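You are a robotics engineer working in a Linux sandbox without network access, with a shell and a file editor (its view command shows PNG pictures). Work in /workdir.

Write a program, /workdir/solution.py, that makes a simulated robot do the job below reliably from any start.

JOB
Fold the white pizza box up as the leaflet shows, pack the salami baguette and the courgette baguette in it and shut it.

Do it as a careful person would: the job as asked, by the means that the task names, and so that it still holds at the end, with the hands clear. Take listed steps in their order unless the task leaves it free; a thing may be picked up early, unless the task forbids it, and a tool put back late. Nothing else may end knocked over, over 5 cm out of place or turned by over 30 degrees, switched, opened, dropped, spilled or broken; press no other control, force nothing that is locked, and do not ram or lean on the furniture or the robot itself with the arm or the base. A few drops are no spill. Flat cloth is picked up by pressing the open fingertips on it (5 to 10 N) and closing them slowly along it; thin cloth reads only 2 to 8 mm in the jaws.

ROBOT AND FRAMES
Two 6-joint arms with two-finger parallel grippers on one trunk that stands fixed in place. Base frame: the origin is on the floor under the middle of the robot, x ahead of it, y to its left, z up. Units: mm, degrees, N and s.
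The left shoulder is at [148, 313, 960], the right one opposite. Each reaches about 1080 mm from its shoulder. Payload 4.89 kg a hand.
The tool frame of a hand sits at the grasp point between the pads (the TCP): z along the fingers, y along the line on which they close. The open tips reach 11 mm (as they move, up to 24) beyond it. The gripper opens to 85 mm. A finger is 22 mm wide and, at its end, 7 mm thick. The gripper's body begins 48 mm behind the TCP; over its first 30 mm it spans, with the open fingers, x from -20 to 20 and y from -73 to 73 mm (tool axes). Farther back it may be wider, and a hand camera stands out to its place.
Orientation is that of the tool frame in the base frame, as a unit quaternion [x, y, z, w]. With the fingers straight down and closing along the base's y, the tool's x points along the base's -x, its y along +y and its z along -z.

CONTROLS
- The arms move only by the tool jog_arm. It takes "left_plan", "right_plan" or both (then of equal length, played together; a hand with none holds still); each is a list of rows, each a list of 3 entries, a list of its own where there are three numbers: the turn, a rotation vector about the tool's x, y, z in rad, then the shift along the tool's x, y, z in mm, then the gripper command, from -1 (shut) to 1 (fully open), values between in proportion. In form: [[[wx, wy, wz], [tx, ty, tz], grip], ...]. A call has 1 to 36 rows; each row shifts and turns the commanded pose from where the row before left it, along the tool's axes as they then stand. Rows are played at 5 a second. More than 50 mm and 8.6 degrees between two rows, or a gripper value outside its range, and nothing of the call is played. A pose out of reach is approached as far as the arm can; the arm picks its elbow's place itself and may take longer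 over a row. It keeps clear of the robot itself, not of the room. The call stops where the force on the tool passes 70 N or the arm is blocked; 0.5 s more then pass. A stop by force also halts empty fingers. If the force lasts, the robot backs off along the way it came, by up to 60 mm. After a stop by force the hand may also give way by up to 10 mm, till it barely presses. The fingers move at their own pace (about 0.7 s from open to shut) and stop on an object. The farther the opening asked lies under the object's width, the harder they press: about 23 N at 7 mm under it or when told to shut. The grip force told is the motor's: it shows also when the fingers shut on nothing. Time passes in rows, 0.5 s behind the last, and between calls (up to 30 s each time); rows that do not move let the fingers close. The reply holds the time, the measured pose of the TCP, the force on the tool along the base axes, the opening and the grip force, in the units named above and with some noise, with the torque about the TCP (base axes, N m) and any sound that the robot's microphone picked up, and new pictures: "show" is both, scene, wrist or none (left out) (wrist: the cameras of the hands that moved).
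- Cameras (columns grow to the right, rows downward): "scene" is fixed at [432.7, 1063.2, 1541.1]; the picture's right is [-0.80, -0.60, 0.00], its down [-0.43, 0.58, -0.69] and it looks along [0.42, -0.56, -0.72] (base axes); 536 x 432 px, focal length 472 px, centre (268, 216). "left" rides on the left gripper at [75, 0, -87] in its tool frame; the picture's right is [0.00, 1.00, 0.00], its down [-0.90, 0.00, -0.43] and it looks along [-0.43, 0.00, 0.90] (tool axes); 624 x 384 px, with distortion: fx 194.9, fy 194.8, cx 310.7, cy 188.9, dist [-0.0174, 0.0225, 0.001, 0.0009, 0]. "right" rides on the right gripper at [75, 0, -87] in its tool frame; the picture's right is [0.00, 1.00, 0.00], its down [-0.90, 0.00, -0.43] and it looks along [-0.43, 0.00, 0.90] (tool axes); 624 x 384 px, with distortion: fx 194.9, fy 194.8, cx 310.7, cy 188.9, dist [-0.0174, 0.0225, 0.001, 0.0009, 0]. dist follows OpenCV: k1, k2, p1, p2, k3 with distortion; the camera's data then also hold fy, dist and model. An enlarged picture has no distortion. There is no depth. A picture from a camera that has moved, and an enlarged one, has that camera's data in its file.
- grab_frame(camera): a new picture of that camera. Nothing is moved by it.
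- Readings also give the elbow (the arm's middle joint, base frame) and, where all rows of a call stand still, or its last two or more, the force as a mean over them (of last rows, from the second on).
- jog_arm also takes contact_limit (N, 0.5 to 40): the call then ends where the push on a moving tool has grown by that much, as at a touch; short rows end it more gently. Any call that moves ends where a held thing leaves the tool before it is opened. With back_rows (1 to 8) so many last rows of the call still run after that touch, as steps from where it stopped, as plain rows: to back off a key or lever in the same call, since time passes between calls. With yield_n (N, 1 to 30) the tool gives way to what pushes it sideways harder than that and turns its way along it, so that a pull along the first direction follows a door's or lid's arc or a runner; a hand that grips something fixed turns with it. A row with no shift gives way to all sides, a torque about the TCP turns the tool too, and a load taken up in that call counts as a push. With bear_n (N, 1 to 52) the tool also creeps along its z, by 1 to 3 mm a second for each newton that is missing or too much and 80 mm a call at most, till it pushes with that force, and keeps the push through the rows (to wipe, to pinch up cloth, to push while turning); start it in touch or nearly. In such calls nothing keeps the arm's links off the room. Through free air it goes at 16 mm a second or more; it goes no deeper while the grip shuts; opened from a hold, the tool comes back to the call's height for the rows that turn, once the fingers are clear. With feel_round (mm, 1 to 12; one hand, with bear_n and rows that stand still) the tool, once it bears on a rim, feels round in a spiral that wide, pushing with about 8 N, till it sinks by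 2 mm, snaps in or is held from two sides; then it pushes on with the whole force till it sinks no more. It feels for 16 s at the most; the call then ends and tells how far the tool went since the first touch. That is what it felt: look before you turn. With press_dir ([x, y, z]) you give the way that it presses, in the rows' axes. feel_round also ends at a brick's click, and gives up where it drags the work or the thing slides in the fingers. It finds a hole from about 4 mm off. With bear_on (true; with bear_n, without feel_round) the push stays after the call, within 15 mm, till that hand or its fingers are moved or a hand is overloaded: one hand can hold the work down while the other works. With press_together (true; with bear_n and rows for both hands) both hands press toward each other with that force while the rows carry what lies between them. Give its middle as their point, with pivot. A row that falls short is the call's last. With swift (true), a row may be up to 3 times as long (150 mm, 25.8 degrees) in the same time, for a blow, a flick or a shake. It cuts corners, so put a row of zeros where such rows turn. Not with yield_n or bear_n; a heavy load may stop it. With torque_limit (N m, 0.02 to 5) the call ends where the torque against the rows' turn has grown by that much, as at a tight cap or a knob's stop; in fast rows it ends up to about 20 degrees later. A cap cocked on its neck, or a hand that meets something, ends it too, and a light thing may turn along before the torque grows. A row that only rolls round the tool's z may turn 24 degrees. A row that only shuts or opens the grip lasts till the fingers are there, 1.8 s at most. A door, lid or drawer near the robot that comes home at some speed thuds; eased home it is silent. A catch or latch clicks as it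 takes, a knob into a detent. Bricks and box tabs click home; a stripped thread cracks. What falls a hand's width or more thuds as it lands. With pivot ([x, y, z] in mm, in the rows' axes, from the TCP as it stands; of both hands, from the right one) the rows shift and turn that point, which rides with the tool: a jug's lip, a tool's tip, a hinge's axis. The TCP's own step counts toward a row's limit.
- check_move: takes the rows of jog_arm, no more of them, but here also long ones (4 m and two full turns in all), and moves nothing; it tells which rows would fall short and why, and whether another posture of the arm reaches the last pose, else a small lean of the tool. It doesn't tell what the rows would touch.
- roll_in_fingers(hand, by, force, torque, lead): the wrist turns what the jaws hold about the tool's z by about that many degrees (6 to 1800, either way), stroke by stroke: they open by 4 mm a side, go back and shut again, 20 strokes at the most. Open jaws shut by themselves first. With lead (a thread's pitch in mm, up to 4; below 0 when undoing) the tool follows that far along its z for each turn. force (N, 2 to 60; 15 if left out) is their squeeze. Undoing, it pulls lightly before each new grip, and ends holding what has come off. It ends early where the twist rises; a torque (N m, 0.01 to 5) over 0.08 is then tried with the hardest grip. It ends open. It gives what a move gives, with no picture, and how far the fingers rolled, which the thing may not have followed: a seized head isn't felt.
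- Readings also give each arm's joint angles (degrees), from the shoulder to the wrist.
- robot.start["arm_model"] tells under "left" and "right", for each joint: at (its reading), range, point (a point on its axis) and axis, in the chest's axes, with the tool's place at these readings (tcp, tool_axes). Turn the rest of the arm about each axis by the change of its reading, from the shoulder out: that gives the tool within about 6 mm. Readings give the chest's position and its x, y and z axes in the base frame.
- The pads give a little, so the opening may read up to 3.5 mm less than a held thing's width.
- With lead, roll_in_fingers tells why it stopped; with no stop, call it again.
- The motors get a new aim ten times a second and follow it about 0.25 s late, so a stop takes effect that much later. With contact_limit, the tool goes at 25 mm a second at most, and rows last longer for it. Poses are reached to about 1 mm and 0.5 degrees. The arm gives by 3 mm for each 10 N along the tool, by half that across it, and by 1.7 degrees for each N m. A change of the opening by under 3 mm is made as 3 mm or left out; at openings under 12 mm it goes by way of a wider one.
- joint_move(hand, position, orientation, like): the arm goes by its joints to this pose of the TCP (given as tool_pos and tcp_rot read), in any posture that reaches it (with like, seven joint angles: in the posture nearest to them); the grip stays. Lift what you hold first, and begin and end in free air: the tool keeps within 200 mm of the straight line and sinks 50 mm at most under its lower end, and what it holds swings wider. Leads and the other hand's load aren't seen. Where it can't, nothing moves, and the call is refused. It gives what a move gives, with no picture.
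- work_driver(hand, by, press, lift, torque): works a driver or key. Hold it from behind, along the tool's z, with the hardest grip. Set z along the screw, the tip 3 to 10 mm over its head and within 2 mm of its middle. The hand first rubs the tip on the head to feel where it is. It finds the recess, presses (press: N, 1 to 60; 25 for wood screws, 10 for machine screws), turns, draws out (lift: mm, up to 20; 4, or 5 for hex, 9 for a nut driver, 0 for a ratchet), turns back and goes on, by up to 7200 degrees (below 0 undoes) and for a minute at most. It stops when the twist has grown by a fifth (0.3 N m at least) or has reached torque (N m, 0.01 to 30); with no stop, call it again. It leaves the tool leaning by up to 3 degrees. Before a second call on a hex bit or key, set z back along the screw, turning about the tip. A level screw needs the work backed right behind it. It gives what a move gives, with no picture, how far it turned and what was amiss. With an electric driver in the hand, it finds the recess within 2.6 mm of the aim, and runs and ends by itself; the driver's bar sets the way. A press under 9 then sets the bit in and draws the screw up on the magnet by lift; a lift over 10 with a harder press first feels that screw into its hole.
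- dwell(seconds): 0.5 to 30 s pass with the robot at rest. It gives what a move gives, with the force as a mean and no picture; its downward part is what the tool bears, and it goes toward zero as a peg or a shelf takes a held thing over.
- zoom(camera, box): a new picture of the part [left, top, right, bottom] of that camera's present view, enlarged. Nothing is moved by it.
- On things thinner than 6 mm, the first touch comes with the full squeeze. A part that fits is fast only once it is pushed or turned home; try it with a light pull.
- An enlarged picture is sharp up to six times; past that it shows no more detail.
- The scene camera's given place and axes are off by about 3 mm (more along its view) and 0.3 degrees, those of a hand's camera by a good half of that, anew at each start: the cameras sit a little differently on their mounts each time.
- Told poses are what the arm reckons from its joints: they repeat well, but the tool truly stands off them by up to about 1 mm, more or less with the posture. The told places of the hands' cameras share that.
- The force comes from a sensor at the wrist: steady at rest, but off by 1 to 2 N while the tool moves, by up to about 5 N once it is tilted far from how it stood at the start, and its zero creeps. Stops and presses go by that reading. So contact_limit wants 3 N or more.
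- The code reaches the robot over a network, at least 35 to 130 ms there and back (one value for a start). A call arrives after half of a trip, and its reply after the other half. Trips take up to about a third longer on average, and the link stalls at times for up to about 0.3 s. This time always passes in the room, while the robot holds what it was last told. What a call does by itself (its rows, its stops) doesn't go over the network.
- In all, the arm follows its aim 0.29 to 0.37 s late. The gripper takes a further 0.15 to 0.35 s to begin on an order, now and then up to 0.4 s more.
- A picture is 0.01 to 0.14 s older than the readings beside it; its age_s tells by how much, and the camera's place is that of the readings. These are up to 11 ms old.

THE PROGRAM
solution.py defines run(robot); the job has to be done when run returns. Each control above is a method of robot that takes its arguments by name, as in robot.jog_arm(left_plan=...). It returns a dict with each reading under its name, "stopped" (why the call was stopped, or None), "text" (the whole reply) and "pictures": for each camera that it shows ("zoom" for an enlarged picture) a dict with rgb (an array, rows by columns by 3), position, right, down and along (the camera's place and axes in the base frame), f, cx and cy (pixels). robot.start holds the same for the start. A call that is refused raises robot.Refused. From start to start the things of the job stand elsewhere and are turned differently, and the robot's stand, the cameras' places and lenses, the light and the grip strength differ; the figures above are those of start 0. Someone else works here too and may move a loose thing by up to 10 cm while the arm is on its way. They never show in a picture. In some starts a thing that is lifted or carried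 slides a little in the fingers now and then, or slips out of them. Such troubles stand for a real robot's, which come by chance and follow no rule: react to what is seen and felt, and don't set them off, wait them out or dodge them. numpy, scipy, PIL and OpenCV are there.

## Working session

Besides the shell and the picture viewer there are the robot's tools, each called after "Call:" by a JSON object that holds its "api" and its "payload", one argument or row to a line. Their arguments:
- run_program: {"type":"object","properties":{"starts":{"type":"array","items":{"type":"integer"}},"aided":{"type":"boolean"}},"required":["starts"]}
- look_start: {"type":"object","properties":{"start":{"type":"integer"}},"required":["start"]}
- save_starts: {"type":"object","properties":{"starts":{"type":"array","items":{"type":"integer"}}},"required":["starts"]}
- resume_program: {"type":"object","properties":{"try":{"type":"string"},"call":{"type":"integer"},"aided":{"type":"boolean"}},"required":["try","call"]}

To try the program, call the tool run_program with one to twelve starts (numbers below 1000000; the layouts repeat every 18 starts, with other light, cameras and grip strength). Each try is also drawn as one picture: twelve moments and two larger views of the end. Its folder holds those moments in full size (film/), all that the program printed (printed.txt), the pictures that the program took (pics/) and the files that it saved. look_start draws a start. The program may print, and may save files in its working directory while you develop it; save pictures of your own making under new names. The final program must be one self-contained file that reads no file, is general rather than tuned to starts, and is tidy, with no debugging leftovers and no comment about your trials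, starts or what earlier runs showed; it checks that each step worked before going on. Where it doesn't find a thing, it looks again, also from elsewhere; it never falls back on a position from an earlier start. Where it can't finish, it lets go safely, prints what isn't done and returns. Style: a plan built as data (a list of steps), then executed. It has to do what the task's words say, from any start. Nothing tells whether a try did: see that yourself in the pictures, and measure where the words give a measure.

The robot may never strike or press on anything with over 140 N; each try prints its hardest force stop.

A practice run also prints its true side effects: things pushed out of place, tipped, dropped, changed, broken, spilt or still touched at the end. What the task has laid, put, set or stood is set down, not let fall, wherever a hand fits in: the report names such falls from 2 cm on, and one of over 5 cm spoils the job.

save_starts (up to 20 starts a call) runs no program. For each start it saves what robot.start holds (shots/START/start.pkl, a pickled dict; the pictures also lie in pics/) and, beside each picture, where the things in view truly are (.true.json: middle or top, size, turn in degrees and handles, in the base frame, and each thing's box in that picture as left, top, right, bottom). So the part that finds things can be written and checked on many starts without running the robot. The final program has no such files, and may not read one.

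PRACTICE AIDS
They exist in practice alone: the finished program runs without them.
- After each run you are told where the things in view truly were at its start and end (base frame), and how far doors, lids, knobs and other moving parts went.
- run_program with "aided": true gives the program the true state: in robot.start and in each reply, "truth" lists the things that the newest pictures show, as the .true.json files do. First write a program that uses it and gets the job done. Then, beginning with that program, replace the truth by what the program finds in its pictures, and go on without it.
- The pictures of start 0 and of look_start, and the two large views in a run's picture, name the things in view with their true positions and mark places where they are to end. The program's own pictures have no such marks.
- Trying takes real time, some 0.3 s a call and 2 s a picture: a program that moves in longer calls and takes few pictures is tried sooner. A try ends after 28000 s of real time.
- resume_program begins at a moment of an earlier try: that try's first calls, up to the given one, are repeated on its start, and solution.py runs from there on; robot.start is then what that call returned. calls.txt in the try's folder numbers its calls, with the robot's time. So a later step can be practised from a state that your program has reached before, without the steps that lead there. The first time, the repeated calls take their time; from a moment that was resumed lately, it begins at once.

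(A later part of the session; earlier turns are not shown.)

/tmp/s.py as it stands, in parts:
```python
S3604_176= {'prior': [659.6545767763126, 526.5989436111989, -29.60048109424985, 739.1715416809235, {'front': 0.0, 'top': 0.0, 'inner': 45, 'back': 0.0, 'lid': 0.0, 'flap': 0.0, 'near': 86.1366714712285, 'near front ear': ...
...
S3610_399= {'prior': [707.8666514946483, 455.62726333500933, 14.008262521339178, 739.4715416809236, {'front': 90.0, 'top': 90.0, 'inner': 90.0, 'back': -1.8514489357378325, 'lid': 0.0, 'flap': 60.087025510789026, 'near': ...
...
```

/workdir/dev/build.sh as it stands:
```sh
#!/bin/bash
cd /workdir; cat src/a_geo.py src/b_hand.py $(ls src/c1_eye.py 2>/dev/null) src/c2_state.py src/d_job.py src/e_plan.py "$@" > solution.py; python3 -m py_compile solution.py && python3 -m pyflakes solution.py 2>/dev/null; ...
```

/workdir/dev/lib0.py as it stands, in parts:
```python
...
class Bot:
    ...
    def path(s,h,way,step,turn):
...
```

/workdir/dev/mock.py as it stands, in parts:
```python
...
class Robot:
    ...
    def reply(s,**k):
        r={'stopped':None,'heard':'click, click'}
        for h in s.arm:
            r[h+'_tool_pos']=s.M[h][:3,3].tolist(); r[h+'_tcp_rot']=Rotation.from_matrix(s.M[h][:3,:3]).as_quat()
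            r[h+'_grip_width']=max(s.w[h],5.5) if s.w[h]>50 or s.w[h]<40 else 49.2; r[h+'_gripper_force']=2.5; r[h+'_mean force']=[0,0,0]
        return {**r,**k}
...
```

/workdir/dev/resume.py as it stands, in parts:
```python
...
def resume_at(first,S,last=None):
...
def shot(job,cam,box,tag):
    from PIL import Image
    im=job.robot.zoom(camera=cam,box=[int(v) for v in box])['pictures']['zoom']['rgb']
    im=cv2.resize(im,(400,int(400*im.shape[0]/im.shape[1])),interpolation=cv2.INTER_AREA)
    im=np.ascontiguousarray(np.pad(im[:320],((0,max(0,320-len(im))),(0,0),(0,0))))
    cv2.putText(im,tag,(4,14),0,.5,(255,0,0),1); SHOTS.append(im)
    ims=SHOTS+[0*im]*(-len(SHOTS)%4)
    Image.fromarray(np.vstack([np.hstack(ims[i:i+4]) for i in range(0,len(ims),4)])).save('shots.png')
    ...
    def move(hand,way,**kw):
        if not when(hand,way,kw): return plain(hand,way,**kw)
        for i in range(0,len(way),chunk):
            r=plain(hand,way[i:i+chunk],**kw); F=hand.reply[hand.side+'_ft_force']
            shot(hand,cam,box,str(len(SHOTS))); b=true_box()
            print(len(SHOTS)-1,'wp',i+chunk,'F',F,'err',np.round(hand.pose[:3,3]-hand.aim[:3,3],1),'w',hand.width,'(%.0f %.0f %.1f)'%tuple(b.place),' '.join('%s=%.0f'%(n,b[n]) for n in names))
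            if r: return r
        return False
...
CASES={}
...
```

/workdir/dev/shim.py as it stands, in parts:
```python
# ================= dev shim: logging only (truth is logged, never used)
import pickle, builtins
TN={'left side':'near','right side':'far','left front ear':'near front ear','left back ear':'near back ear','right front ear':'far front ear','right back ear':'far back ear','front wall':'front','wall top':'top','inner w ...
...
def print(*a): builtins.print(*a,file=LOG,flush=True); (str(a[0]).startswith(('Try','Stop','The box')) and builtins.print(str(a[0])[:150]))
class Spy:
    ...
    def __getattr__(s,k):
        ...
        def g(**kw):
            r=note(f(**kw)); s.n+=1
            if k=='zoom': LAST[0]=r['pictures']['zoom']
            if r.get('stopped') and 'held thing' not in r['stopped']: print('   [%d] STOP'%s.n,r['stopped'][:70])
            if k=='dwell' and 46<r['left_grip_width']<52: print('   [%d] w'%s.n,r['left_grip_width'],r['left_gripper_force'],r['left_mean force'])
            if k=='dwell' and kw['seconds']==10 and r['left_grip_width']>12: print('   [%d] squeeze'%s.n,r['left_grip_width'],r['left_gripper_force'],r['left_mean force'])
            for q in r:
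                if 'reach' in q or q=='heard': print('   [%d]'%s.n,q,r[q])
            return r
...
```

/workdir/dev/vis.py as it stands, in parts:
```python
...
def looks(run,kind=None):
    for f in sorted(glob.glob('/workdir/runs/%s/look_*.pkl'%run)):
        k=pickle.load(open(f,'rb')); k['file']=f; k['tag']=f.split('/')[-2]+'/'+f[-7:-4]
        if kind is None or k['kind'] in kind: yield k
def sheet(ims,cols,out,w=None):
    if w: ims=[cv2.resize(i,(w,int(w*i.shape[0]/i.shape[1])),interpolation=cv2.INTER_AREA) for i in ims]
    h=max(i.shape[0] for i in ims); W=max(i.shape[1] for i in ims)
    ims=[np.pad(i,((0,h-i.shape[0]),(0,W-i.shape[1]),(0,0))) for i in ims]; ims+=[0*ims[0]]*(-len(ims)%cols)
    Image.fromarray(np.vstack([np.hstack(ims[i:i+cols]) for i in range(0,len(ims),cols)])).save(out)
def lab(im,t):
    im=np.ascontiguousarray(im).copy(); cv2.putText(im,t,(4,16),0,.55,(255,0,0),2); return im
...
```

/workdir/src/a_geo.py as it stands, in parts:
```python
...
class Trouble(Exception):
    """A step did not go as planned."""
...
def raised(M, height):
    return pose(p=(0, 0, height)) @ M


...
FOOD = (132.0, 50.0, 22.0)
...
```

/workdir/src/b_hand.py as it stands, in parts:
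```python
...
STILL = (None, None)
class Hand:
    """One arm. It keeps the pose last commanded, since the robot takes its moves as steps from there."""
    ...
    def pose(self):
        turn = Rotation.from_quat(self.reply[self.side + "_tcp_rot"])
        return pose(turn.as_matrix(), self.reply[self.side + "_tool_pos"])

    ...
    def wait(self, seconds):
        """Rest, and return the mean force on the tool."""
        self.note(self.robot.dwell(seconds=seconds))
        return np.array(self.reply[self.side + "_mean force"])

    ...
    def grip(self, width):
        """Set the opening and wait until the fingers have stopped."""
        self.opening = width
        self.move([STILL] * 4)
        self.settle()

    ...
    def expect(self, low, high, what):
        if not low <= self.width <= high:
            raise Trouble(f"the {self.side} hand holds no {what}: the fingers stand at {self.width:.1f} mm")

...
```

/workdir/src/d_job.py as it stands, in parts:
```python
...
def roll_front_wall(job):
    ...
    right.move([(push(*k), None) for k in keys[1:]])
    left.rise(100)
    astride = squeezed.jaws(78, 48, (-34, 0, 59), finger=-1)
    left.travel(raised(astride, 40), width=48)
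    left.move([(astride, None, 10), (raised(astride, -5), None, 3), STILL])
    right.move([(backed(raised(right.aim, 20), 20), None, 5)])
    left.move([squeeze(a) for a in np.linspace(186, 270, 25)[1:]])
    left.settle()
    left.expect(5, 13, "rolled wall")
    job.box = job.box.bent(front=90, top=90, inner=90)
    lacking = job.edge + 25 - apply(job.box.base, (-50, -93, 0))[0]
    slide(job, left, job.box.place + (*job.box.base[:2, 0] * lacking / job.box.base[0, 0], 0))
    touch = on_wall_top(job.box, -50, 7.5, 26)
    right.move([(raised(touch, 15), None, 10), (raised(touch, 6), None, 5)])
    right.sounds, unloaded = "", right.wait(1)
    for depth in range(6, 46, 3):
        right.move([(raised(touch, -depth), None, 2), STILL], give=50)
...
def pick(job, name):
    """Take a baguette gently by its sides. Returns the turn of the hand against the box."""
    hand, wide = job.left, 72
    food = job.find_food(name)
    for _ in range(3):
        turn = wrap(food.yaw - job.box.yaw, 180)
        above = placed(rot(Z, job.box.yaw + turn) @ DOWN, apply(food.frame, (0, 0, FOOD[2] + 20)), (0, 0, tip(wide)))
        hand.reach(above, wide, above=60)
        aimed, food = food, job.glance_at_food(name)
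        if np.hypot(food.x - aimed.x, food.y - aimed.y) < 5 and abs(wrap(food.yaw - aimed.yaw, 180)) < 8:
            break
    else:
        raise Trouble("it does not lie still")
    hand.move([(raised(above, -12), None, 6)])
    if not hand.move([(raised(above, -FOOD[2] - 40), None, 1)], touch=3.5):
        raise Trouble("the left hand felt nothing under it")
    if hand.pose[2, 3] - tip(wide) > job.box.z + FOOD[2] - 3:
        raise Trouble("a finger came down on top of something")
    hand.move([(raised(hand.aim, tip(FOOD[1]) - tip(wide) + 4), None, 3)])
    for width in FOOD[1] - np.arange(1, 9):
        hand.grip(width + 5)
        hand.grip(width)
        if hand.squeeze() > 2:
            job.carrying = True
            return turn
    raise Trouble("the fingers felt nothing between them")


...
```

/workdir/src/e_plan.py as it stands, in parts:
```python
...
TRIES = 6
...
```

View /tmp/leaf.png

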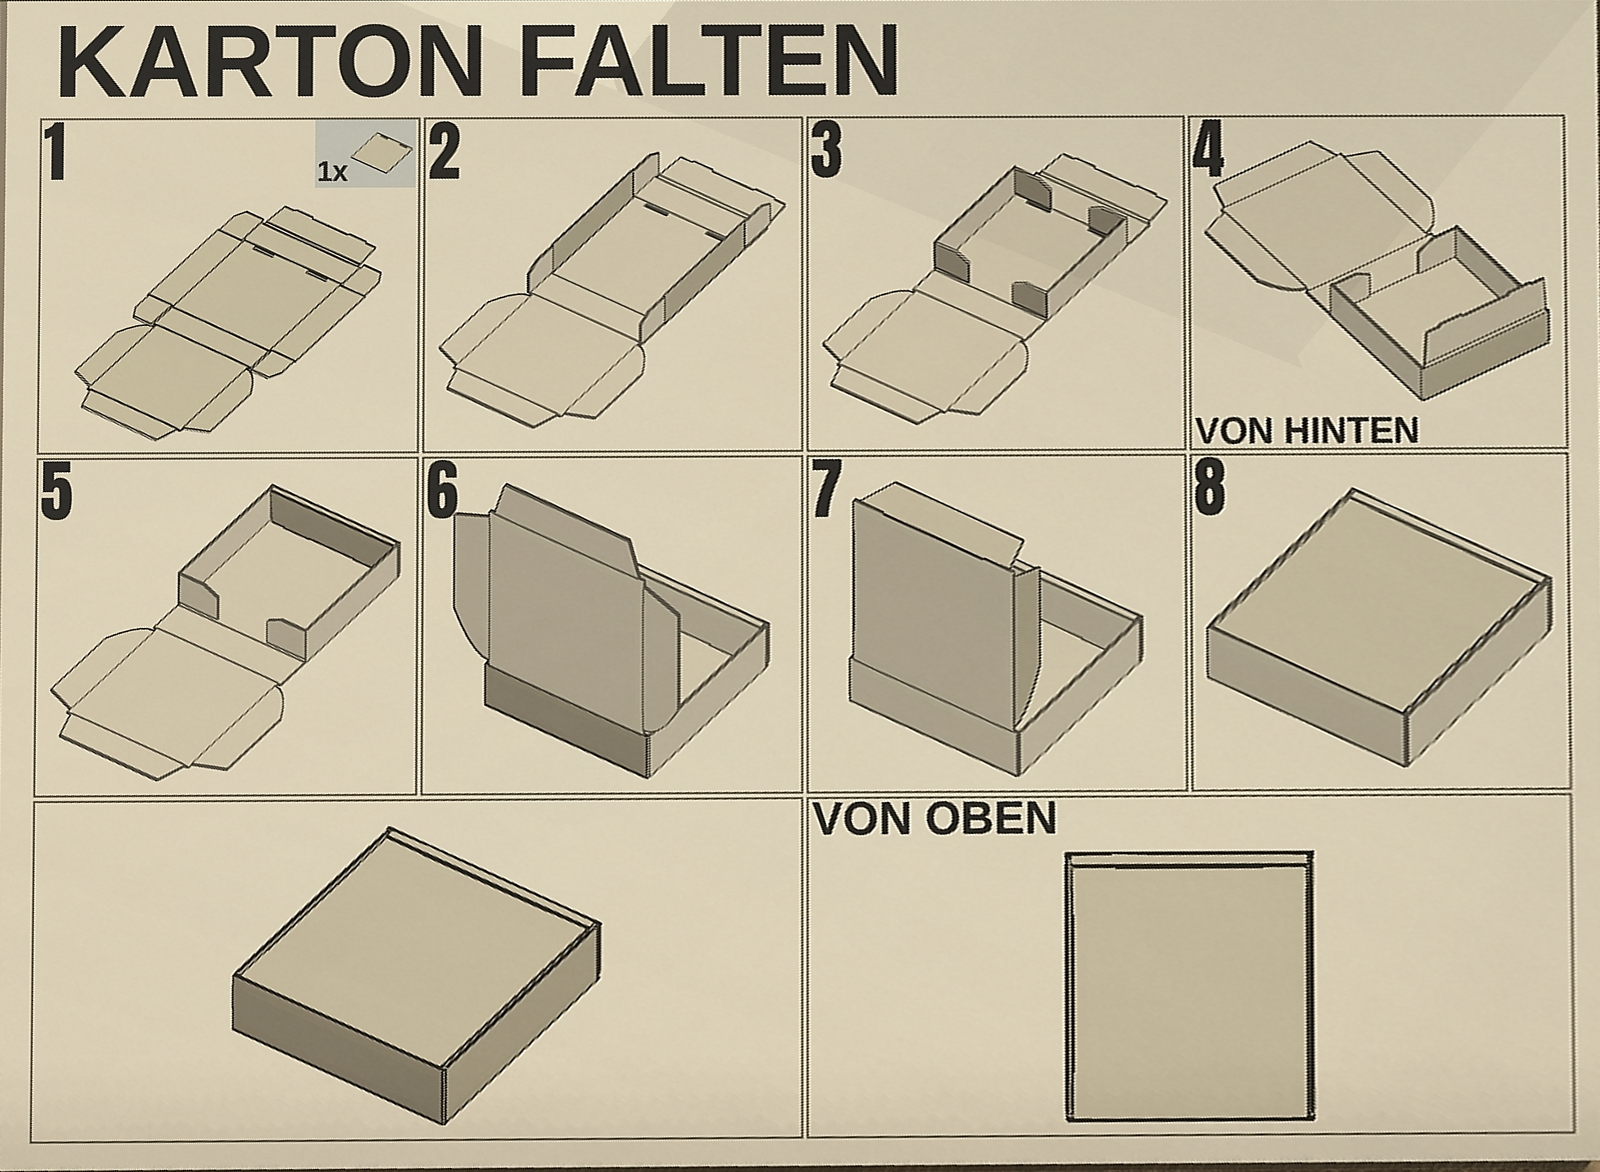

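View /workdir/runs/055_start3604/shots.png

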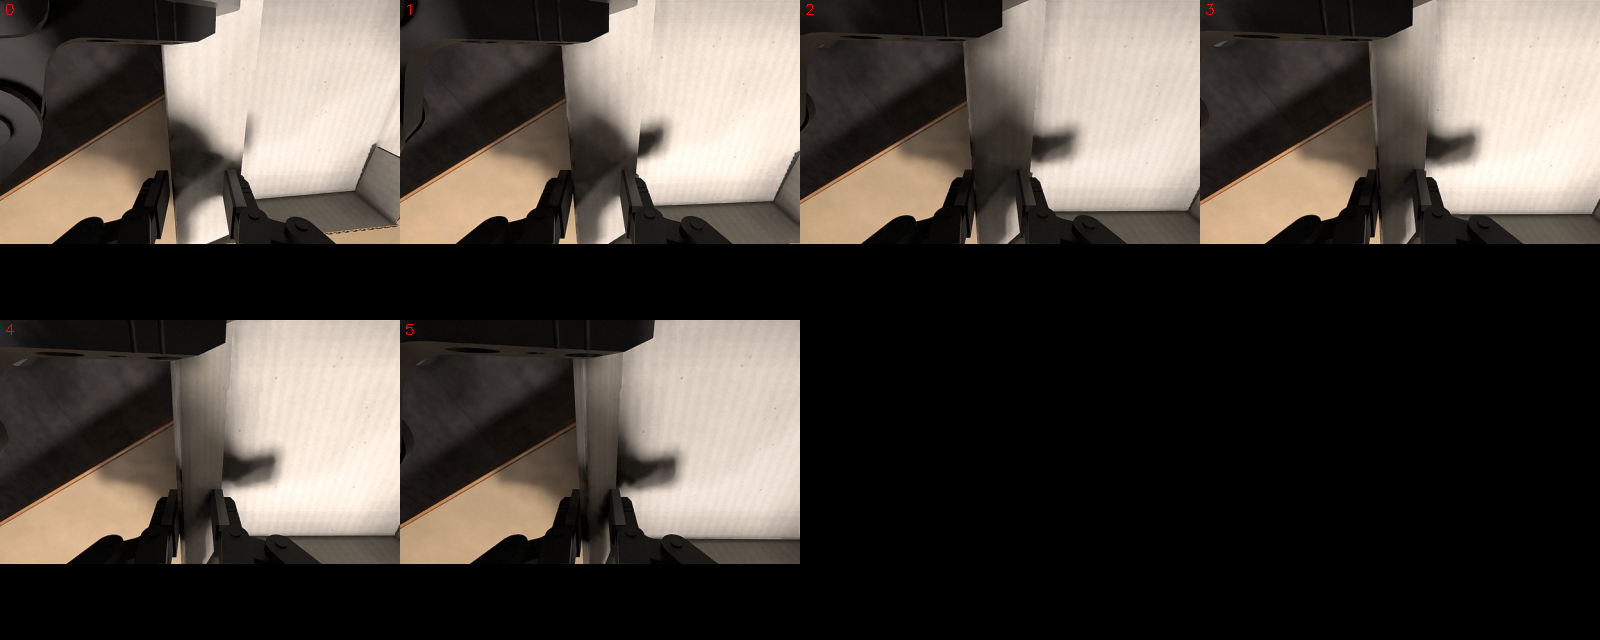

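```bash
cd /workdir; python3 - <<'E'
import re
s=open('src/d_job.py').read()
s=s.replace('left.expect(5, 13, "rolled wall")','left.expect(7, 18, "rolled wall")')
s=s.replace('''    hand.move([(raised(above, -12), None, 6)])
    if not hand.move([(raised(above, -FOOD[2] - 40), None, 1)], touch=3.5):''','''    if not hand.move([(raised(above, -12), None, 3), (raised(above, -FOOD[2] - 40), None, 1)], touch=3.5):''')
open('src/d_job.py','w').write(s)
s=open('dev/shim.py').read()
s=s.replace('''            if k=='dwell' and kw['seconds']==10 and r['left_grip_width']>12: print('   [%d] squeeze'%s.n,r['left_grip_width'],r['left_gripper_force'],r['left_mean force'])
''','''            if k=='dwell' and sys._getframe(2).f_code.co_name in ('roll_front_wall','press_tabs_home'): print('   [%d] press'%s.n,r['left_grip_width'],r['left_mean force'],r['right_mean force'],r['right_tool_pos'])
''').replace('import pickle, builtins','import pickle, builtins, sys')
open('dev/shim.py','w').write(s)
E
cat > /tmp/r.py <<'E'
def a():
    global TRIES; TRIES=1
    resume_at('roll it over',S3604_176,last='roll it over')
def c():
    resume_at('pack the sal',S3610_399)
CASES.update({440:a,966.6:c})
E
dev/build.sh dev/shim.py dev/resume.py /tmp/s.py /tmp/r.py; tail -25 runs/054_start3610/log.txt | cut -c1-160
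```

```text
   [431] w 48.4 0.1 [-0.79, -0.43, -1.51]
   [432] w 48.4 0.3 [-0.85, -0.44, -1.49]
Trying to pack the courgette baguette: it is not in the fingers.
[438] t=1049 (708.9 455.5 14.1 z739.5)  flap=60 nw=96 fw=96 top=90 s
   [447] STOP stopped in row 35 (left hand): the force on the tool changed by as muc
   [450] w 48.4 0.6 [-0.88, -0.61, -1.56]
   [451] w 48.4 0.2 [-0.87, -0.57, -1.63]
Trying to pack the courgette baguette: it is not in the fingers.
[457] t=1089 (708.7 455.5 14.2 z739.5)  flap=60 nw=96 fw=96 top=90 s
   [466] STOP stopped in row 35 (left hand): the force on the tool changed by as muc
   [469] w 48.4 0.1 [-0.74, -0.49, -2.27]
   [470] w 48.4 0.0 [-0.72, -0.48, -2.25]
Trying to pack the courgette baguette: it is not in the fingers.
[476] t=1129 (708.9 455.6 14.2 z739.5)  flap=60 nw=96 fw=96 top=90 s
   [485] STOP stopped in row 34 (left hand): the force on the tool changed by as muc
   [488] w 48.4 0.3 [-0.55, -0.06, -1.57]
   [489] w 48.4 0.4 [-0.55, -0.05, -1.54]
Trying to pack the courgette baguette: it is not in the fingers.
[495] t=1170 (708.6 455.6 14.1 z739.5)  flap=60 nw=96 fw=96 top=90 s
   [504] STOP stopped in row 35 (left hand): the force on the tool changed by as muc
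   [507] w 48.4 0.1 [-1.08, -0.32, -1.98]
   [508] w 48.4 0.1 [-1.09, -0.3, -2.01]
Trying to pack the courgette baguette: it is not in the fingers.
[514] t=1210 (708.7 455.7 14.1 z739.5)  flap=61 nw=96 fw=96 top=90 s
Stopped: could not pack the courgette baguette. Not done: pack the courgette baguette; shut the lid and tuck its flap in; press the lid home.
```

Call:
{"api": "resume_program", "payload": {
  "try": "054_start3604",
  "call": 176,
  "aided": true
}}

```text
start 3604: the program ran to its end; ended at 556 s after 62 calls; force stops 0; side effects: none; picture: runs/057_start3604/film.png
truly, at the start (base frame, mm): white pizza box middle [746.0, 513.0, 741.0], turned -9.0 degrees; salami baguette middle [791.0, 159.0, 763.0], turned -55.0 degrees; white pizza box inside top [747.0, 515.0, 743.0], turned -9.0 degrees; courgette baguette middle [871.0, 205.0, 763.0], turned -63.0 degrees; red plug middle [756.0, -58.0, 747.0], turned -81.0 degrees; white pizza box left side middle [632.0, 530.0, 741.0], turned to 0.0 degrees (shut 90.0, open 0.0); white pizza box left front ear middle [614.0, 409.0, 741.0], turned to -0.0 degrees (shut 90.0, open 0.0); yellow plug middle [758.0, -198.0, 747.0], turned -81.0 degrees; white pizza box left back ear middle [650.0, 649.0, 741.0], turned to 0.0 degrees (shut 90.0, open 0.0); white pizza box front wall middle [728.0, 394.0, 741.0], turned to -0.0 degrees (shut 90.0, open 0.0); white pizza box wall top middle [724.0, 367.0, 741.0], turned to -0.0 degrees (shut 90.0, open 0.0); white pizza box inner wall middle [720.0, 340.0, 741.0], turned to 0.0 degrees (shut 90.0, open 0.0); serving board middle [830.0, 181.0, 746.0], turned -60.0 degrees; white pizza box back wall middle [764.0, 632.0, 741.0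], turned to -0.0 degrees (shut 90.0, open 0.0); white pizza box left lid wing middle [678.0, 766.0, 741.0], turned to 0.0 degrees (shut 90.0, open 0.0)
truly, at the end (base frame, mm): white pizza box middle [708.0, 498.0, 742.0], turned -29.0 degrees; salami baguette middle [791.0, 159.0, 763.0], turned -55.0 degrees; white pizza box inside top [709.0, 500.0, 743.0], turned -29.0 degrees; courgette baguette middle [871.0, 205.0, 763.0], turned -63.0 degrees; white pizza box right back ear middle [810.0, 549.0, 766.0], turned to 90.5 degrees (shut 90.0, open 0.0); white pizza box left back ear middle [696.0, 611.0, 766.0], turned to 90.5 degrees (shut 90.0, open 0.0); white pizza box back wall middle [766.0, 604.0, 742.0], turned to -0.0 degrees (shut 90.0, open 0.0); white pizza box right side middle [788.0, 454.0, 766.0], turned to 89.7 degrees (shut 90.0, open 0.0); white pizza box lid middle [822.0, 705.0, 741.0], turned to 0.0 degrees (shut 90.0, open 0.0); white pizza box right lid wing middle [916.0, 657.0, 742.0], turned to 0.2 degrees (shut 90.0, open 0.0); white pizza box left side middle [628.0, 543.0, 766.0], turned to 89.7 degrees (shut 90.0, open 0.0); white pizza box wall top middle [663.0, 417.0, 789.0], turned to 92.4 degrees (shut 90.0, open 0.0); white pizza box left lid wing middle [731.0, 759.0, 742.0], turned to 1.3 degrees (shut 90.0, open 0.0); red plug middle [756.0, -58.0, 747.0], turned -81.0 degrees; white pizza box right front ear middle [718.0, 387.0, 766.0], turned to 89.6 degrees (shut 90.0, open 0.0); white pizza box inner wall middle [665.0, 420.0, 766.0], turned to 86.7 degrees (shut 90.0, open 0.0)
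truly, parts that move: white pizza box left side turns from 90 (shut) to 0 (open) degrees: 0 at the start, 0 to 89.7 on the way, 89.7 at the end; white pizza box left front ear turns from 90 (shut) to 0 (open) degrees: -0 at the start, -0 to 90.1 on the way, 89.6 at the end; white pizza box left back ear turns from 90 (shut) to 0 (open) degrees: 0 at the start, 0 to 90.6 on the way, 90.5 at the end; white pizza box front wall turns from 90 (shut) to 0 (open) degrees: -0 at the start, -0 to 90.5 on the way, 89.4 at the end; white pizza box wall top turns from 90 (shut) to 0 (open) degrees: -0 at the start, -0 to 94 on the way, 92.4 at the end; white pizza box inner wall turns from 90 (shut) to 0 (open) degrees: 0 at the start, 0 to 130.5 on the way, 86.7 at the end; white pizza box back wall turns from 90 (shut) to 0 (open) degrees: -0 at the start, -1.1 to -0 on the way, -0 at the end; white pizza box left lid wing turns from 90 (shut) to 0 (open) degrees: 0 at the start, 0 to 1.3 on the way, 1.3 at the end
The box is folded, packed and shut.
```

```bash
cd /workdir; cat runs/057_start3604/log.txt | cut -c1-170
```

```text
[3] t=443 (660.1 527.1 -29.6 z739.2) err -0.9 -0.9 -0.1 near=86 nfe=91 nbe=87/91 far=86 ffe=92 fbe=89 inner=44/0
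   [6] STOP stopped in row 16 (left hand): the force on the tool changed by as muc
   [19] holds left rolled wall 13.3
   [22] press 12.3 [-0.97, -0.61, 4.7] [-0.16, 0.23, -0.82] [613.9, 433.0, 815.3]
   [24] press 11.6 [-0.43, -1.19, 3.21] [0.06, 0.3, 10.54] [613.9, 432.8, 810.1]
   [26] press 11.2 [-0.99, -2.52, 2.31] [0.0, 0.31, 15.02] [614.0, 433.0, 809.8]
   [28] press 10.4 [-1.27, -3.1, 2.12] [-0.31, 0.08, 17.82] [613.8, 433.1, 809.3]
   [30] press 9.6 [-1.48, -3.61, 2.14] [0.49, 1.4, 18.66] [614.6, 434.4, 807.3]
   [31] heard click, click
   [32] press 9.6 [-1.12, -3.59, 1.83] [-0.39, 2.48, 22.49] [614.4, 433.9, 806.9]
   [34] press 9.6 [-0.71, -3.47, 1.55] [-0.62, 2.28, 27.03] [614.4, 433.9, 806.7]
   [36] press 9.6 [-0.46, -3.3, 1.31] [-0.55, 2.5, 29.96] [614.6, 434.4, 805.9]
   [38] press 9.6 [-0.17, -3.36, 1.02] [-0.76, 2.21, 33.44] [614.7, 434.5, 805.4]
   [40] press 9.6 [0.25, -2.78, 0.55] [0.06, 0.16, 38.71] [614.5, 434.4, 805.1]
   [41] press 10.0 [0.22, -2.76, 0.49] [0.06, 0.24, 38.67] [614.5, 434.4, 805.0]
[62] t=556 (706.9 497.9 -28.8 z739.6) err -1.1 -0.1 -0.2 front=90 top=90 inner=90/87
The box is folded, packed and shut.
```

Call:
{"api": "resume_program", "payload": {
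  "try": "054_start3610",
  "call": 399,
  "aided": true
}}

```text
start 3610: the program ran to its end; ended at 1147 s after 100 calls; force stops 0; side effects: baguette courgette broken; picture: runs/058_start3610/film.png
truly, at the start (base frame, mm): white pizza box middle [744.0, 472.0, 741.0], turned -7.0 degrees; salami baguette middle [698.0, 122.0, 763.0], turned -84.0 degrees; white pizza box inside top [744.0, 474.0, 743.0], turned -7.0 degrees; courgette baguette middle [790.0, 124.0, 763.0], turned -92.0 degrees; white pizza box left side middle [629.0, 487.0, 741.0], turned to 0.0 degrees (shut 90.0, open 0.0); white pizza box left front ear middle [614.0, 365.0, 741.0], turned to -0.0 degrees (shut 90.0, open 0.0); white pizza box left back ear middle [644.0, 606.0, 741.0], turned to 0.0 degrees (shut 90.0, open 0.0); red plug middle [756.0, -58.0, 747.0], turned -81.0 degrees; white pizza box front wall middle [728.0, 352.0, 741.0], turned to -0.0 degrees (shut 90.0, open 0.0); white pizza box wall top middle [725.0, 325.0, 741.0], turned to -0.0 degrees (shut 90.0, open 0.0); serving board middle [743.0, 123.0, 746.0], turned -89.0 degrees; white pizza box inner wall middle [722.0, 298.0, 741.0], turned to 0.0 degrees (shut 90.0, open 0.0); white pizza box back wall middle [759.0, 592.0, 741.0], turned to -0.0 degrees (shut 90.0, open 0.0); yellow plug middle [758.0, -198.0, 747.0], turned -81.0 degrees; white pizza box left lid wing middle [669.0, 723.0, 741.0], turned to 0.0 degrees (shut 90.0, open 0.0); white pizza box right side middle [858.0, 457.0, 741.0], turned to 0.0 degrees (shut 90.0, open 0.0)
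truly, at the end (base frame, mm): white pizza box middle [709.0, 459.0, 741.0], turned 14.0 degrees; salami baguette middle [747.0, 471.0, 754.0], turned -76.0 degrees; white pizza box inside top [708.0, 461.0, 743.0], turned 14.0 degrees; courgette baguette middle [670.0, 449.0, 754.0], turned -76.0 degrees; white pizza box lid middle [707.0, 466.0, 786.0], turned to 94.5 degrees (shut 90.0, open 0.0); white pizza box wall top middle [732.0, 368.0, 789.0], turned to 92.3 degrees (shut 90.0, open 0.0); white pizza box right lid wing middle [790.0, 484.0, 767.0], turned to 96.1 degrees (shut 90.0, open 0.0); white pizza box right side middle [797.0, 482.0, 766.0], turned to 89.7 degrees (shut 90.0, open 0.0); white pizza box right front ear middle [792.0, 384.0, 766.0], turned to 89.6 degrees (shut 90.0, open 0.0); white pizza box right back ear middle [748.0, 566.0, 766.0], turned to 89.4 degrees (shut 90.0, open 0.0); white pizza box inner wall middle [731.0, 372.0, 766.0], turned to 86.8 degrees (shut 90.0, open 0.0); white pizza box lid flap middle [730.0, 376.0, 763.0], turned to 85.2 degrees (shut 90.0, open 0.0); white pizza box front wall middle [733.0, 365.0, 766.0], turned to 89.4 degrees (shut 90.0, open 0.0); white pizza box back wall middle [684.0, 553.0, 766.0], turned to 87.5 degrees (shut 90.0, open 0.0); white pizza box left lid wing middle [625.0, 442.0, 767.0], turned to 96.8 degrees (shut 90.0, open 0.0); white pizza box left side middle [620.0, 436.0, 766.0], turned to 89.7 degrees (shut 90.0, open 0.0)
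truly, parts that move: white pizza box left side turns from 90 (shut) to 0 (open) degrees: 0 at the start, 0 to 148.1 on the way, 89.7 at the end; white pizza box left front ear turns from 90 (shut) to 0 (open) degrees: -0 at the start, -27.8 to 152.2 on the way, 89.6 at the end; white pizza box left back ear turns from 90 (shut) to 0 (open) degrees: 0 at the start, -28.5 to 152.1 on the way, 90.4 at the end; white pizza box front wall turns from 90 (shut) to 0 (open) degrees: -0 at the start, -1.4 to 90.6 on the way, 89.4 at the end; white pizza box wall top turns from 90 (shut) to 0 (open) degrees: -0 at the start, -0.1 to 94.7 on the way, 92.3 at the end; white pizza box inner wall turns from 90 (shut) to 0 (open) degrees: 0 at the start, -0.5 to 129.3 on the way, 86.8 at the end; white pizza box back wall turns from 90 (shut) to 0 (open) degrees: -0 at the start, -1.6 to 90.5 on the way, 87.5 at the end; white pizza box left lid wing turns from 90 (shut) to 0 (open) degrees: 0 at the start, 0 to 163.3 on the way, 96.8 at the end
The box is folded, packed and shut.
```

```bash
cd /workdir; cat runs/058_start3610/log.txt | cut -c1-170; grep -h " w " runs/054_start*/log.txt runs/049_start*/log.txt| awk '{print $3,$4}' | tr '\n' ';' | cut -c1-1500
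```

```text
[3] t=969 (708.8 455.5 14.1 z739.5) err -0.2 -1.5 -0.3 flap=61/68 nw=96 fw=96 top=90 s
   [12] STOP stopped in row 3 (left hand): the force on the tool changed by as much
   [17] w 49.6 0.7 [-0.82, -0.35, -1.46]
   [18] w 49.6 0.9 [-0.79, -0.37, -1.43]
   [19] w 49.6 1.2 [-0.83, -0.33, -1.38]
   [20] w 49.6 1.2 [-0.82, -0.34, -1.45]
   [25] w 48.0 0.2 [-0.81, -0.57, -1.46]
   [26] w 48.0 0.0 [-0.81, -0.53, -1.44]
   [27] w 48.0 0.1 [-0.81, -0.61, -1.49]
   [28] w 48.0 0.1 [-0.85, -0.63, -1.47]
   [32] w 47.2 1.4 [-1.03, -0.52, -1.41]
   [33] w 47.2 0.6 [-1.04, -0.55, -1.47]
   [34] w 47.2 1.5 [-0.97, -0.5, -1.39]
   [35] w 47.2 1.1 [-0.96, -0.53, -1.43]
   [37] w 51.1 0.1 [-0.93, -0.54, -1.51]
   [40] w 46.4 1.0 [-1.12, -0.49, -1.69]
   [41] w 46.4 0.8 [-1.12, -0.51, -1.72]
   [42] w 46.4 0.5 [-1.06, -0.49, -1.68]
   [43] w 46.4 0.9 [-1.01, -0.46, -1.66]
   [45] w 49.9 0.1 [-0.96, -0.46, -1.47]
   [52] w 49.6 0.0 [-1.04, -0.52, -1.53]
   [60] w 47.5 0.1 [-0.94, -0.58, -1.54]
[81] t=1088 (708.8 455.6 14.2 z739.5) err -0.2 -1.4 -0.3 flap=60/68 nw=96 fw=96 top=90 s c
[100] t=1147 (707.8 457.0 14.5 z739.5) err -1.2 -2.0 0.0 back=87 lid=95 top=90 s c
The box is folded, packed and shut.
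49.6 4.7;49.6 5.1;49.6 5.0;49.6 5.0;49.6 2.9;49.6 2.9;49.6 2.7;49.6 3.2;49.1 2.9;49.1 2.2;49.1 2.5;49.1 2.5;49.1 3.8;49.1 3.8;49.1 3.9;49.1 3.9;49.0 2.3;49.0 3.0;49.0 2.7;49.0 2.9;49.8 4.3;49.8 3.8;49.8 3.5;49.8 4.2;49.7 3.2;49.7 3.5;49.7 3.1;49.7 2.9;49.7 3.4;49.7 3.3;49.7 2.5;49.2 2.4;48.4 1.5;48.4 2.3;48.4 1.7;48.4 1.9;47.5 0.6;47.5 0.4;48.4 0.1;48.4 0.3;48.4 0.6;48.4 0.2;48.4 0.1;48.4 0.0;48.4 0.3;48.4 0.4;48.4 0.1;48.4 0.1;49.9 3.0;49.9 2.4;49.6 2.1;49.6 2.5;49.6 2.4;49.6 1.8;49.6 2.0;49.6 2.5;49.6 2.8;49.6 2.9;49.6 2.7;49.6 2.3;49.9 3.1;49.9 3.6;49.3 2.0;49.3 2.2;
```

```bash
cd /workdir; python3 - <<'E'
import sys; sys.path.insert(0,'dev')
from vis import *
for k in looks('058_start3610'):
    print(k['tag'],k['kind'],k['truth'].get('courgette baguette'))
print(k['truth'].get('salami baguette'))
ims=[lab(k['pic']['rgb'],k['tag']) for k in looks('058_start3610')][1:4]
sheet(ims,3,'/tmp/m.png',520)
E
sed -n 55,70p runs/058_start3610/calls.txt; cat runs/058_start3610/printed.txt; ls runs/058_start3610
```

```text
058_start3610/003 box {'name': 'courgette baguette', 'centre': [790.0, 124.0, 763.0], 'size': [132.0, 50.0, 22.0], 'yaw': -92.0, 'tilt': 0, 'foot_top_z': [752.0, 774.0]}
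058_start3610/006 food {'name': 'courgette baguette', 'centre': [790.0, 124.0, 763.0], 'size': [132.0, 50.0, 22.0], 'yaw': -92.0, 'tilt': 0, 'foot_top_z': [752.0, 774.0]}
058_start3610/010 food {'name': 'courgette baguette', 'centre': [790.0, 124.0, 763.0], 'size': [132.0, 50.0, 22.0], 'yaw': -92.0, 'tilt': 0, 'foot_top_z': [752.0, 774.0]}
058_start3610/081 box {'name': 'courgette baguette', 'centre': [671.0, 448.0, 754.0], 'size': [132.0, 50.0, 22.0], 'yaw': -76.0, 'tilt': 0, 'foot_top_z': [743.0, 765.0]}
058_start3610/100 box {'name': 'courgette baguette', 'centre': [670.0, 449.0, 754.0], 'size': [132.0, 50.0, 22.0], 'yaw': -76.0, 'tilt': 0, 'foot_top_z': [743.0, 765.0]}
{'name': 'salami baguette', 'centre': [747.0, 471.0, 754.0], 'size': [132.0, 50.0, 22.0], 'yaw': -76.0, 'tilt': 0, 'foot_top_z': [743.0, 765.0]}
55 132.1 s dwell
56 132.2 s zoom
57 137.5 s jog_arm
58 139.1 s jog_arm
59 141.0 s jog_arm
60 143.1 s jog_arm
61 144.2 s dwell
62 147.8 s jog_arm
63 149.7 s jog_arm
64 150.8 s dwell
65 152.3 s jog_arm
66 156.4 s jog_arm
67 157.5 s dwell
68 157.6 s zoom
69 163.4 s jog_arm
70 165.2 s jog_arm
The box is folded, packed and shut.
calls.txt
film
film.png
log.txt
look_003.pkl
look_006.pkl
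look_010.pkl
look_081.pkl
look_100.pkl
pics
printed.txt
solution.py
```

View /tmp/m.png

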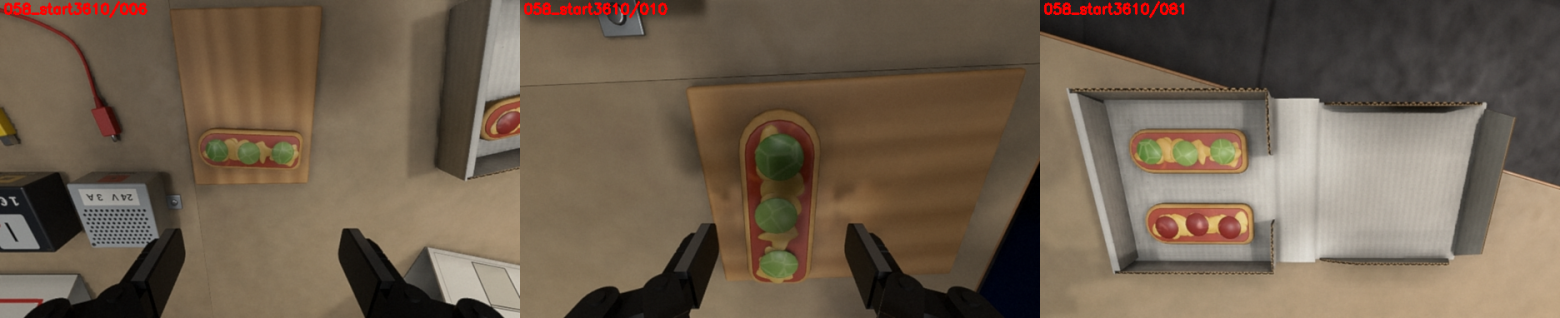

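```bash
cd /workdir; cat > /tmp/r.py <<'E'
def c():
    global TRIES; TRIES=1
    resume_at('pack the cour',S3610_399,last='pack the cour')
    def sq(hand):
        hand.grip(56); F0=hand.wait(1); z=hand.aim.copy()
        for w in (51,50,49,48,47,46):
            hand.grip(w+6); hand.grip(w); a=[(hand.wait(1),hand.width,hand.reply['left_gripper_force'])[1:] for _ in range(2)]
            F1=hand.wait(1)
            shot(hand,'left',(240,200,384,300),'w%d'%w)
            hand.move([(raised(z,4),None,2),STILL]); F2=hand.wait(1)
            shot(hand,'left',(200,120,424,290),'up')
            print('EXP',w,a,'dF',np.round(F1-F0,2),np.round(F2-F0,2),hand.width,hand.reply['left_gripper_force'],TRUTH['courgette baguette']['foot_top_z'],TRUTH['courgette baguette']['tilt'],hand.pose[2,3])
            hand.move([(z,None,2),STILL])
        raise Trouble('end')
    Hand.squeeze=sq
CASES.update({966.6:c})
E
dev/build.sh dev/shim.py dev/resume.py /tmp/s.py /tmp/r.py
```

```text
(no output)
```

Call:
{"api": "resume_program", "payload": {
  "try": "054_start3610",
  "call": 399,
  "aided": true
}}

```text
start 3610: the program ran to its end; ended at 1113 s after 99 calls; force stops 0; side effects: none; picture: runs/059_start3610/film.png
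truly, at the start (base frame, mm): white pizza box middle [744.0, 472.0, 741.0], turned -7.0 degrees; salami baguette middle [698.0, 122.0, 763.0], turned -84.0 degrees; white pizza box inside top [744.0, 474.0, 743.0], turned -7.0 degrees; courgette baguette middle [790.0, 124.0, 763.0], turned -92.0 degrees; white pizza box left side middle [629.0, 487.0, 741.0], turned to 0.0 degrees (shut 90.0, open 0.0); white pizza box left front ear middle [614.0, 365.0, 741.0], turned to -0.0 degrees (shut 90.0, open 0.0); white pizza box left back ear middle [644.0, 606.0, 741.0], turned to 0.0 degrees (shut 90.0, open 0.0); red plug middle [756.0, -58.0, 747.0], turned -81.0 degrees; white pizza box front wall middle [728.0, 352.0, 741.0], turned to -0.0 degrees (shut 90.0, open 0.0); white pizza box wall top middle [725.0, 325.0, 741.0], turned to -0.0 degrees (shut 90.0, open 0.0); serving board middle [743.0, 123.0, 746.0], turned -89.0 degrees; white pizza box inner wall middle [722.0, 298.0, 741.0], turned to 0.0 degrees (shut 90.0, open 0.0); white pizza box back wall middle [759.0, 592.0, 741.0], turned to -0.0 degrees (shut 90.0, open 0.0); yellow plug middle [758.0, -198.0, 747.0], turned -81.0 degrees; white pizza box left lid wing middle [669.0, 723.0, 741.0], turned to 0.0 degrees (shut 90.0, open 0.0); white pizza box right side middle [858.0, 457.0, 741.0], turned to 0.0 degrees (shut 90.0, open 0.0)
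truly, at the end (base frame, mm): white pizza box middle [709.0, 457.0, 741.0], turned 14.0 degrees; salami baguette middle [747.0, 470.0, 754.0], turned -76.0 degrees; white pizza box inside top [708.0, 459.0, 743.0], turned 14.0 degrees; courgette baguette middle [790.0, 123.0, 763.0], turned -92.0 degrees; white pizza box right back ear middle [749.0, 563.0, 766.0], turned to 90.3 degrees (shut 90.0, open 0.0); white pizza box left back ear middle [623.0, 532.0, 766.0], turned to 90.4 degrees (shut 90.0, open 0.0); white pizza box back wall middle [679.0, 574.0, 742.0], turned to 0.1 degrees (shut 90.0, open 0.0); white pizza box right lid wing middle [732.0, 710.0, 760.0], turned to 97.0 degrees (shut 90.0, open 0.0); white pizza box right side middle [798.0, 480.0, 766.0], turned to 89.7 degrees (shut 90.0, open 0.0); white pizza box lid middle [651.0, 686.0, 742.0], turned to -0.0 degrees (shut 90.0, open 0.0); white pizza box left lid wing middle [568.0, 669.0, 760.0], turned to 97.6 degrees (shut 90.0, open 0.0); white pizza box left side middle [620.0, 435.0, 766.0], turned to 89.7 degrees (shut 90.0, open 0.0); white pizza box wall top middle [732.0, 367.0, 789.0], turned to 92.4 degrees (shut 90.0, open 0.0); white pizza box inner wall middle [731.0, 370.0, 766.0], turned to 86.8 degrees (shut 90.0, open 0.0); white pizza box lid flap middle [627.0, 782.0, 760.0], turned to 67.8 degrees (shut 90.0, open 0.0); white pizza box front wall middle [733.0, 363.0, 766.0], turned to 89.4 degrees (shut 90.0, open 0.0)
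truly, parts that move: white pizza box left side turns from 90 (shut) to 0 (open) degrees: 0 at the start, 0 to 89.7 on the way, 89.7 at the end; white pizza box left front ear turns from 90 (shut) to 0 (open) degrees: -0 at the start, -0 to 89.6 on the way, 89.6 at the end; white pizza box left back ear turns from 90 (shut) to 0 (open) degrees: 0 at the start, 0 to 90.4 on the way, 90.4 at the end; white pizza box front wall turns from 90 (shut) to 0 (open) degrees: -0 at the start, -0 to 89.4 on the way, 89.4 at the end; white pizza box wall top turns from 90 (shut) to 0 (open) degrees: -0 at the start, -0 to 92.4 on the way, 92.4 at the end; white pizza box inner wall turns from 90 (shut) to 0 (open) degrees: 0 at the start, 0 to 86.8 on the way, 86.8 at the end; white pizza box back wall turns from 90 (shut) to 0 (open) degrees: -0 at the start, -0 to 0.1 on the way, 0.1 at the end; white pizza box left lid wing turns from 90 (shut) to 0 (open) degrees: 0 at the start, 0 to 97.6 on the way, 97.6 at the end
Trying to pack the courgette baguette: end.
Stopped: could not pack the courgette baguette. Not done: pack the courgette baguette.
```

```bash
cd /workdir; grep EXP runs/059_start3610/log.txt
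```

```text
EXP 51 [(51.6, 0.0), (51.6, 0.0)] dF [ 0.  -0.2 -0.3] [ 0.16  0.17 -0.36] 51.6 0.1 [752.0, 774.0] 0 779.1
EXP 50 [(50.4, 0.1), (50.4, 0.0)] dF [-0.22  0.14  0.6 ] [-0.16  0.51  0.12] 50.4 0.0 [752.0, 774.0] 0 779.6
EXP 49 [(49.6, 1.2), (49.6, 1.0)] dF [-0.28  0.08  0.75] [-0.36  0.47 -0.35] 49.6 0.3 [755.0, 777.0] 0 779.1
EXP 48 [(48.8, 4.2), (48.8, 3.9)] dF [-0.4   0.07  0.96] [-0.11  0.1  -0.42] 48.8 3.6 [755.0, 777.0] 0 778.8
EXP 47 [(46.8, 1.4), (46.8, 1.2)] dF [-0.42  0.16  0.59] [-0.18  0.08 -0.52] 46.8 0.8 [756.0, 777.0] 0 779.4
EXP 46 [(46.8, 0.8), (46.8, 1.3)] dF [-0.24  0.12  0.19] [-0.35  0.17 -0.61] 46.8 0.4 [756.0, 777.0] 0 779.7
```

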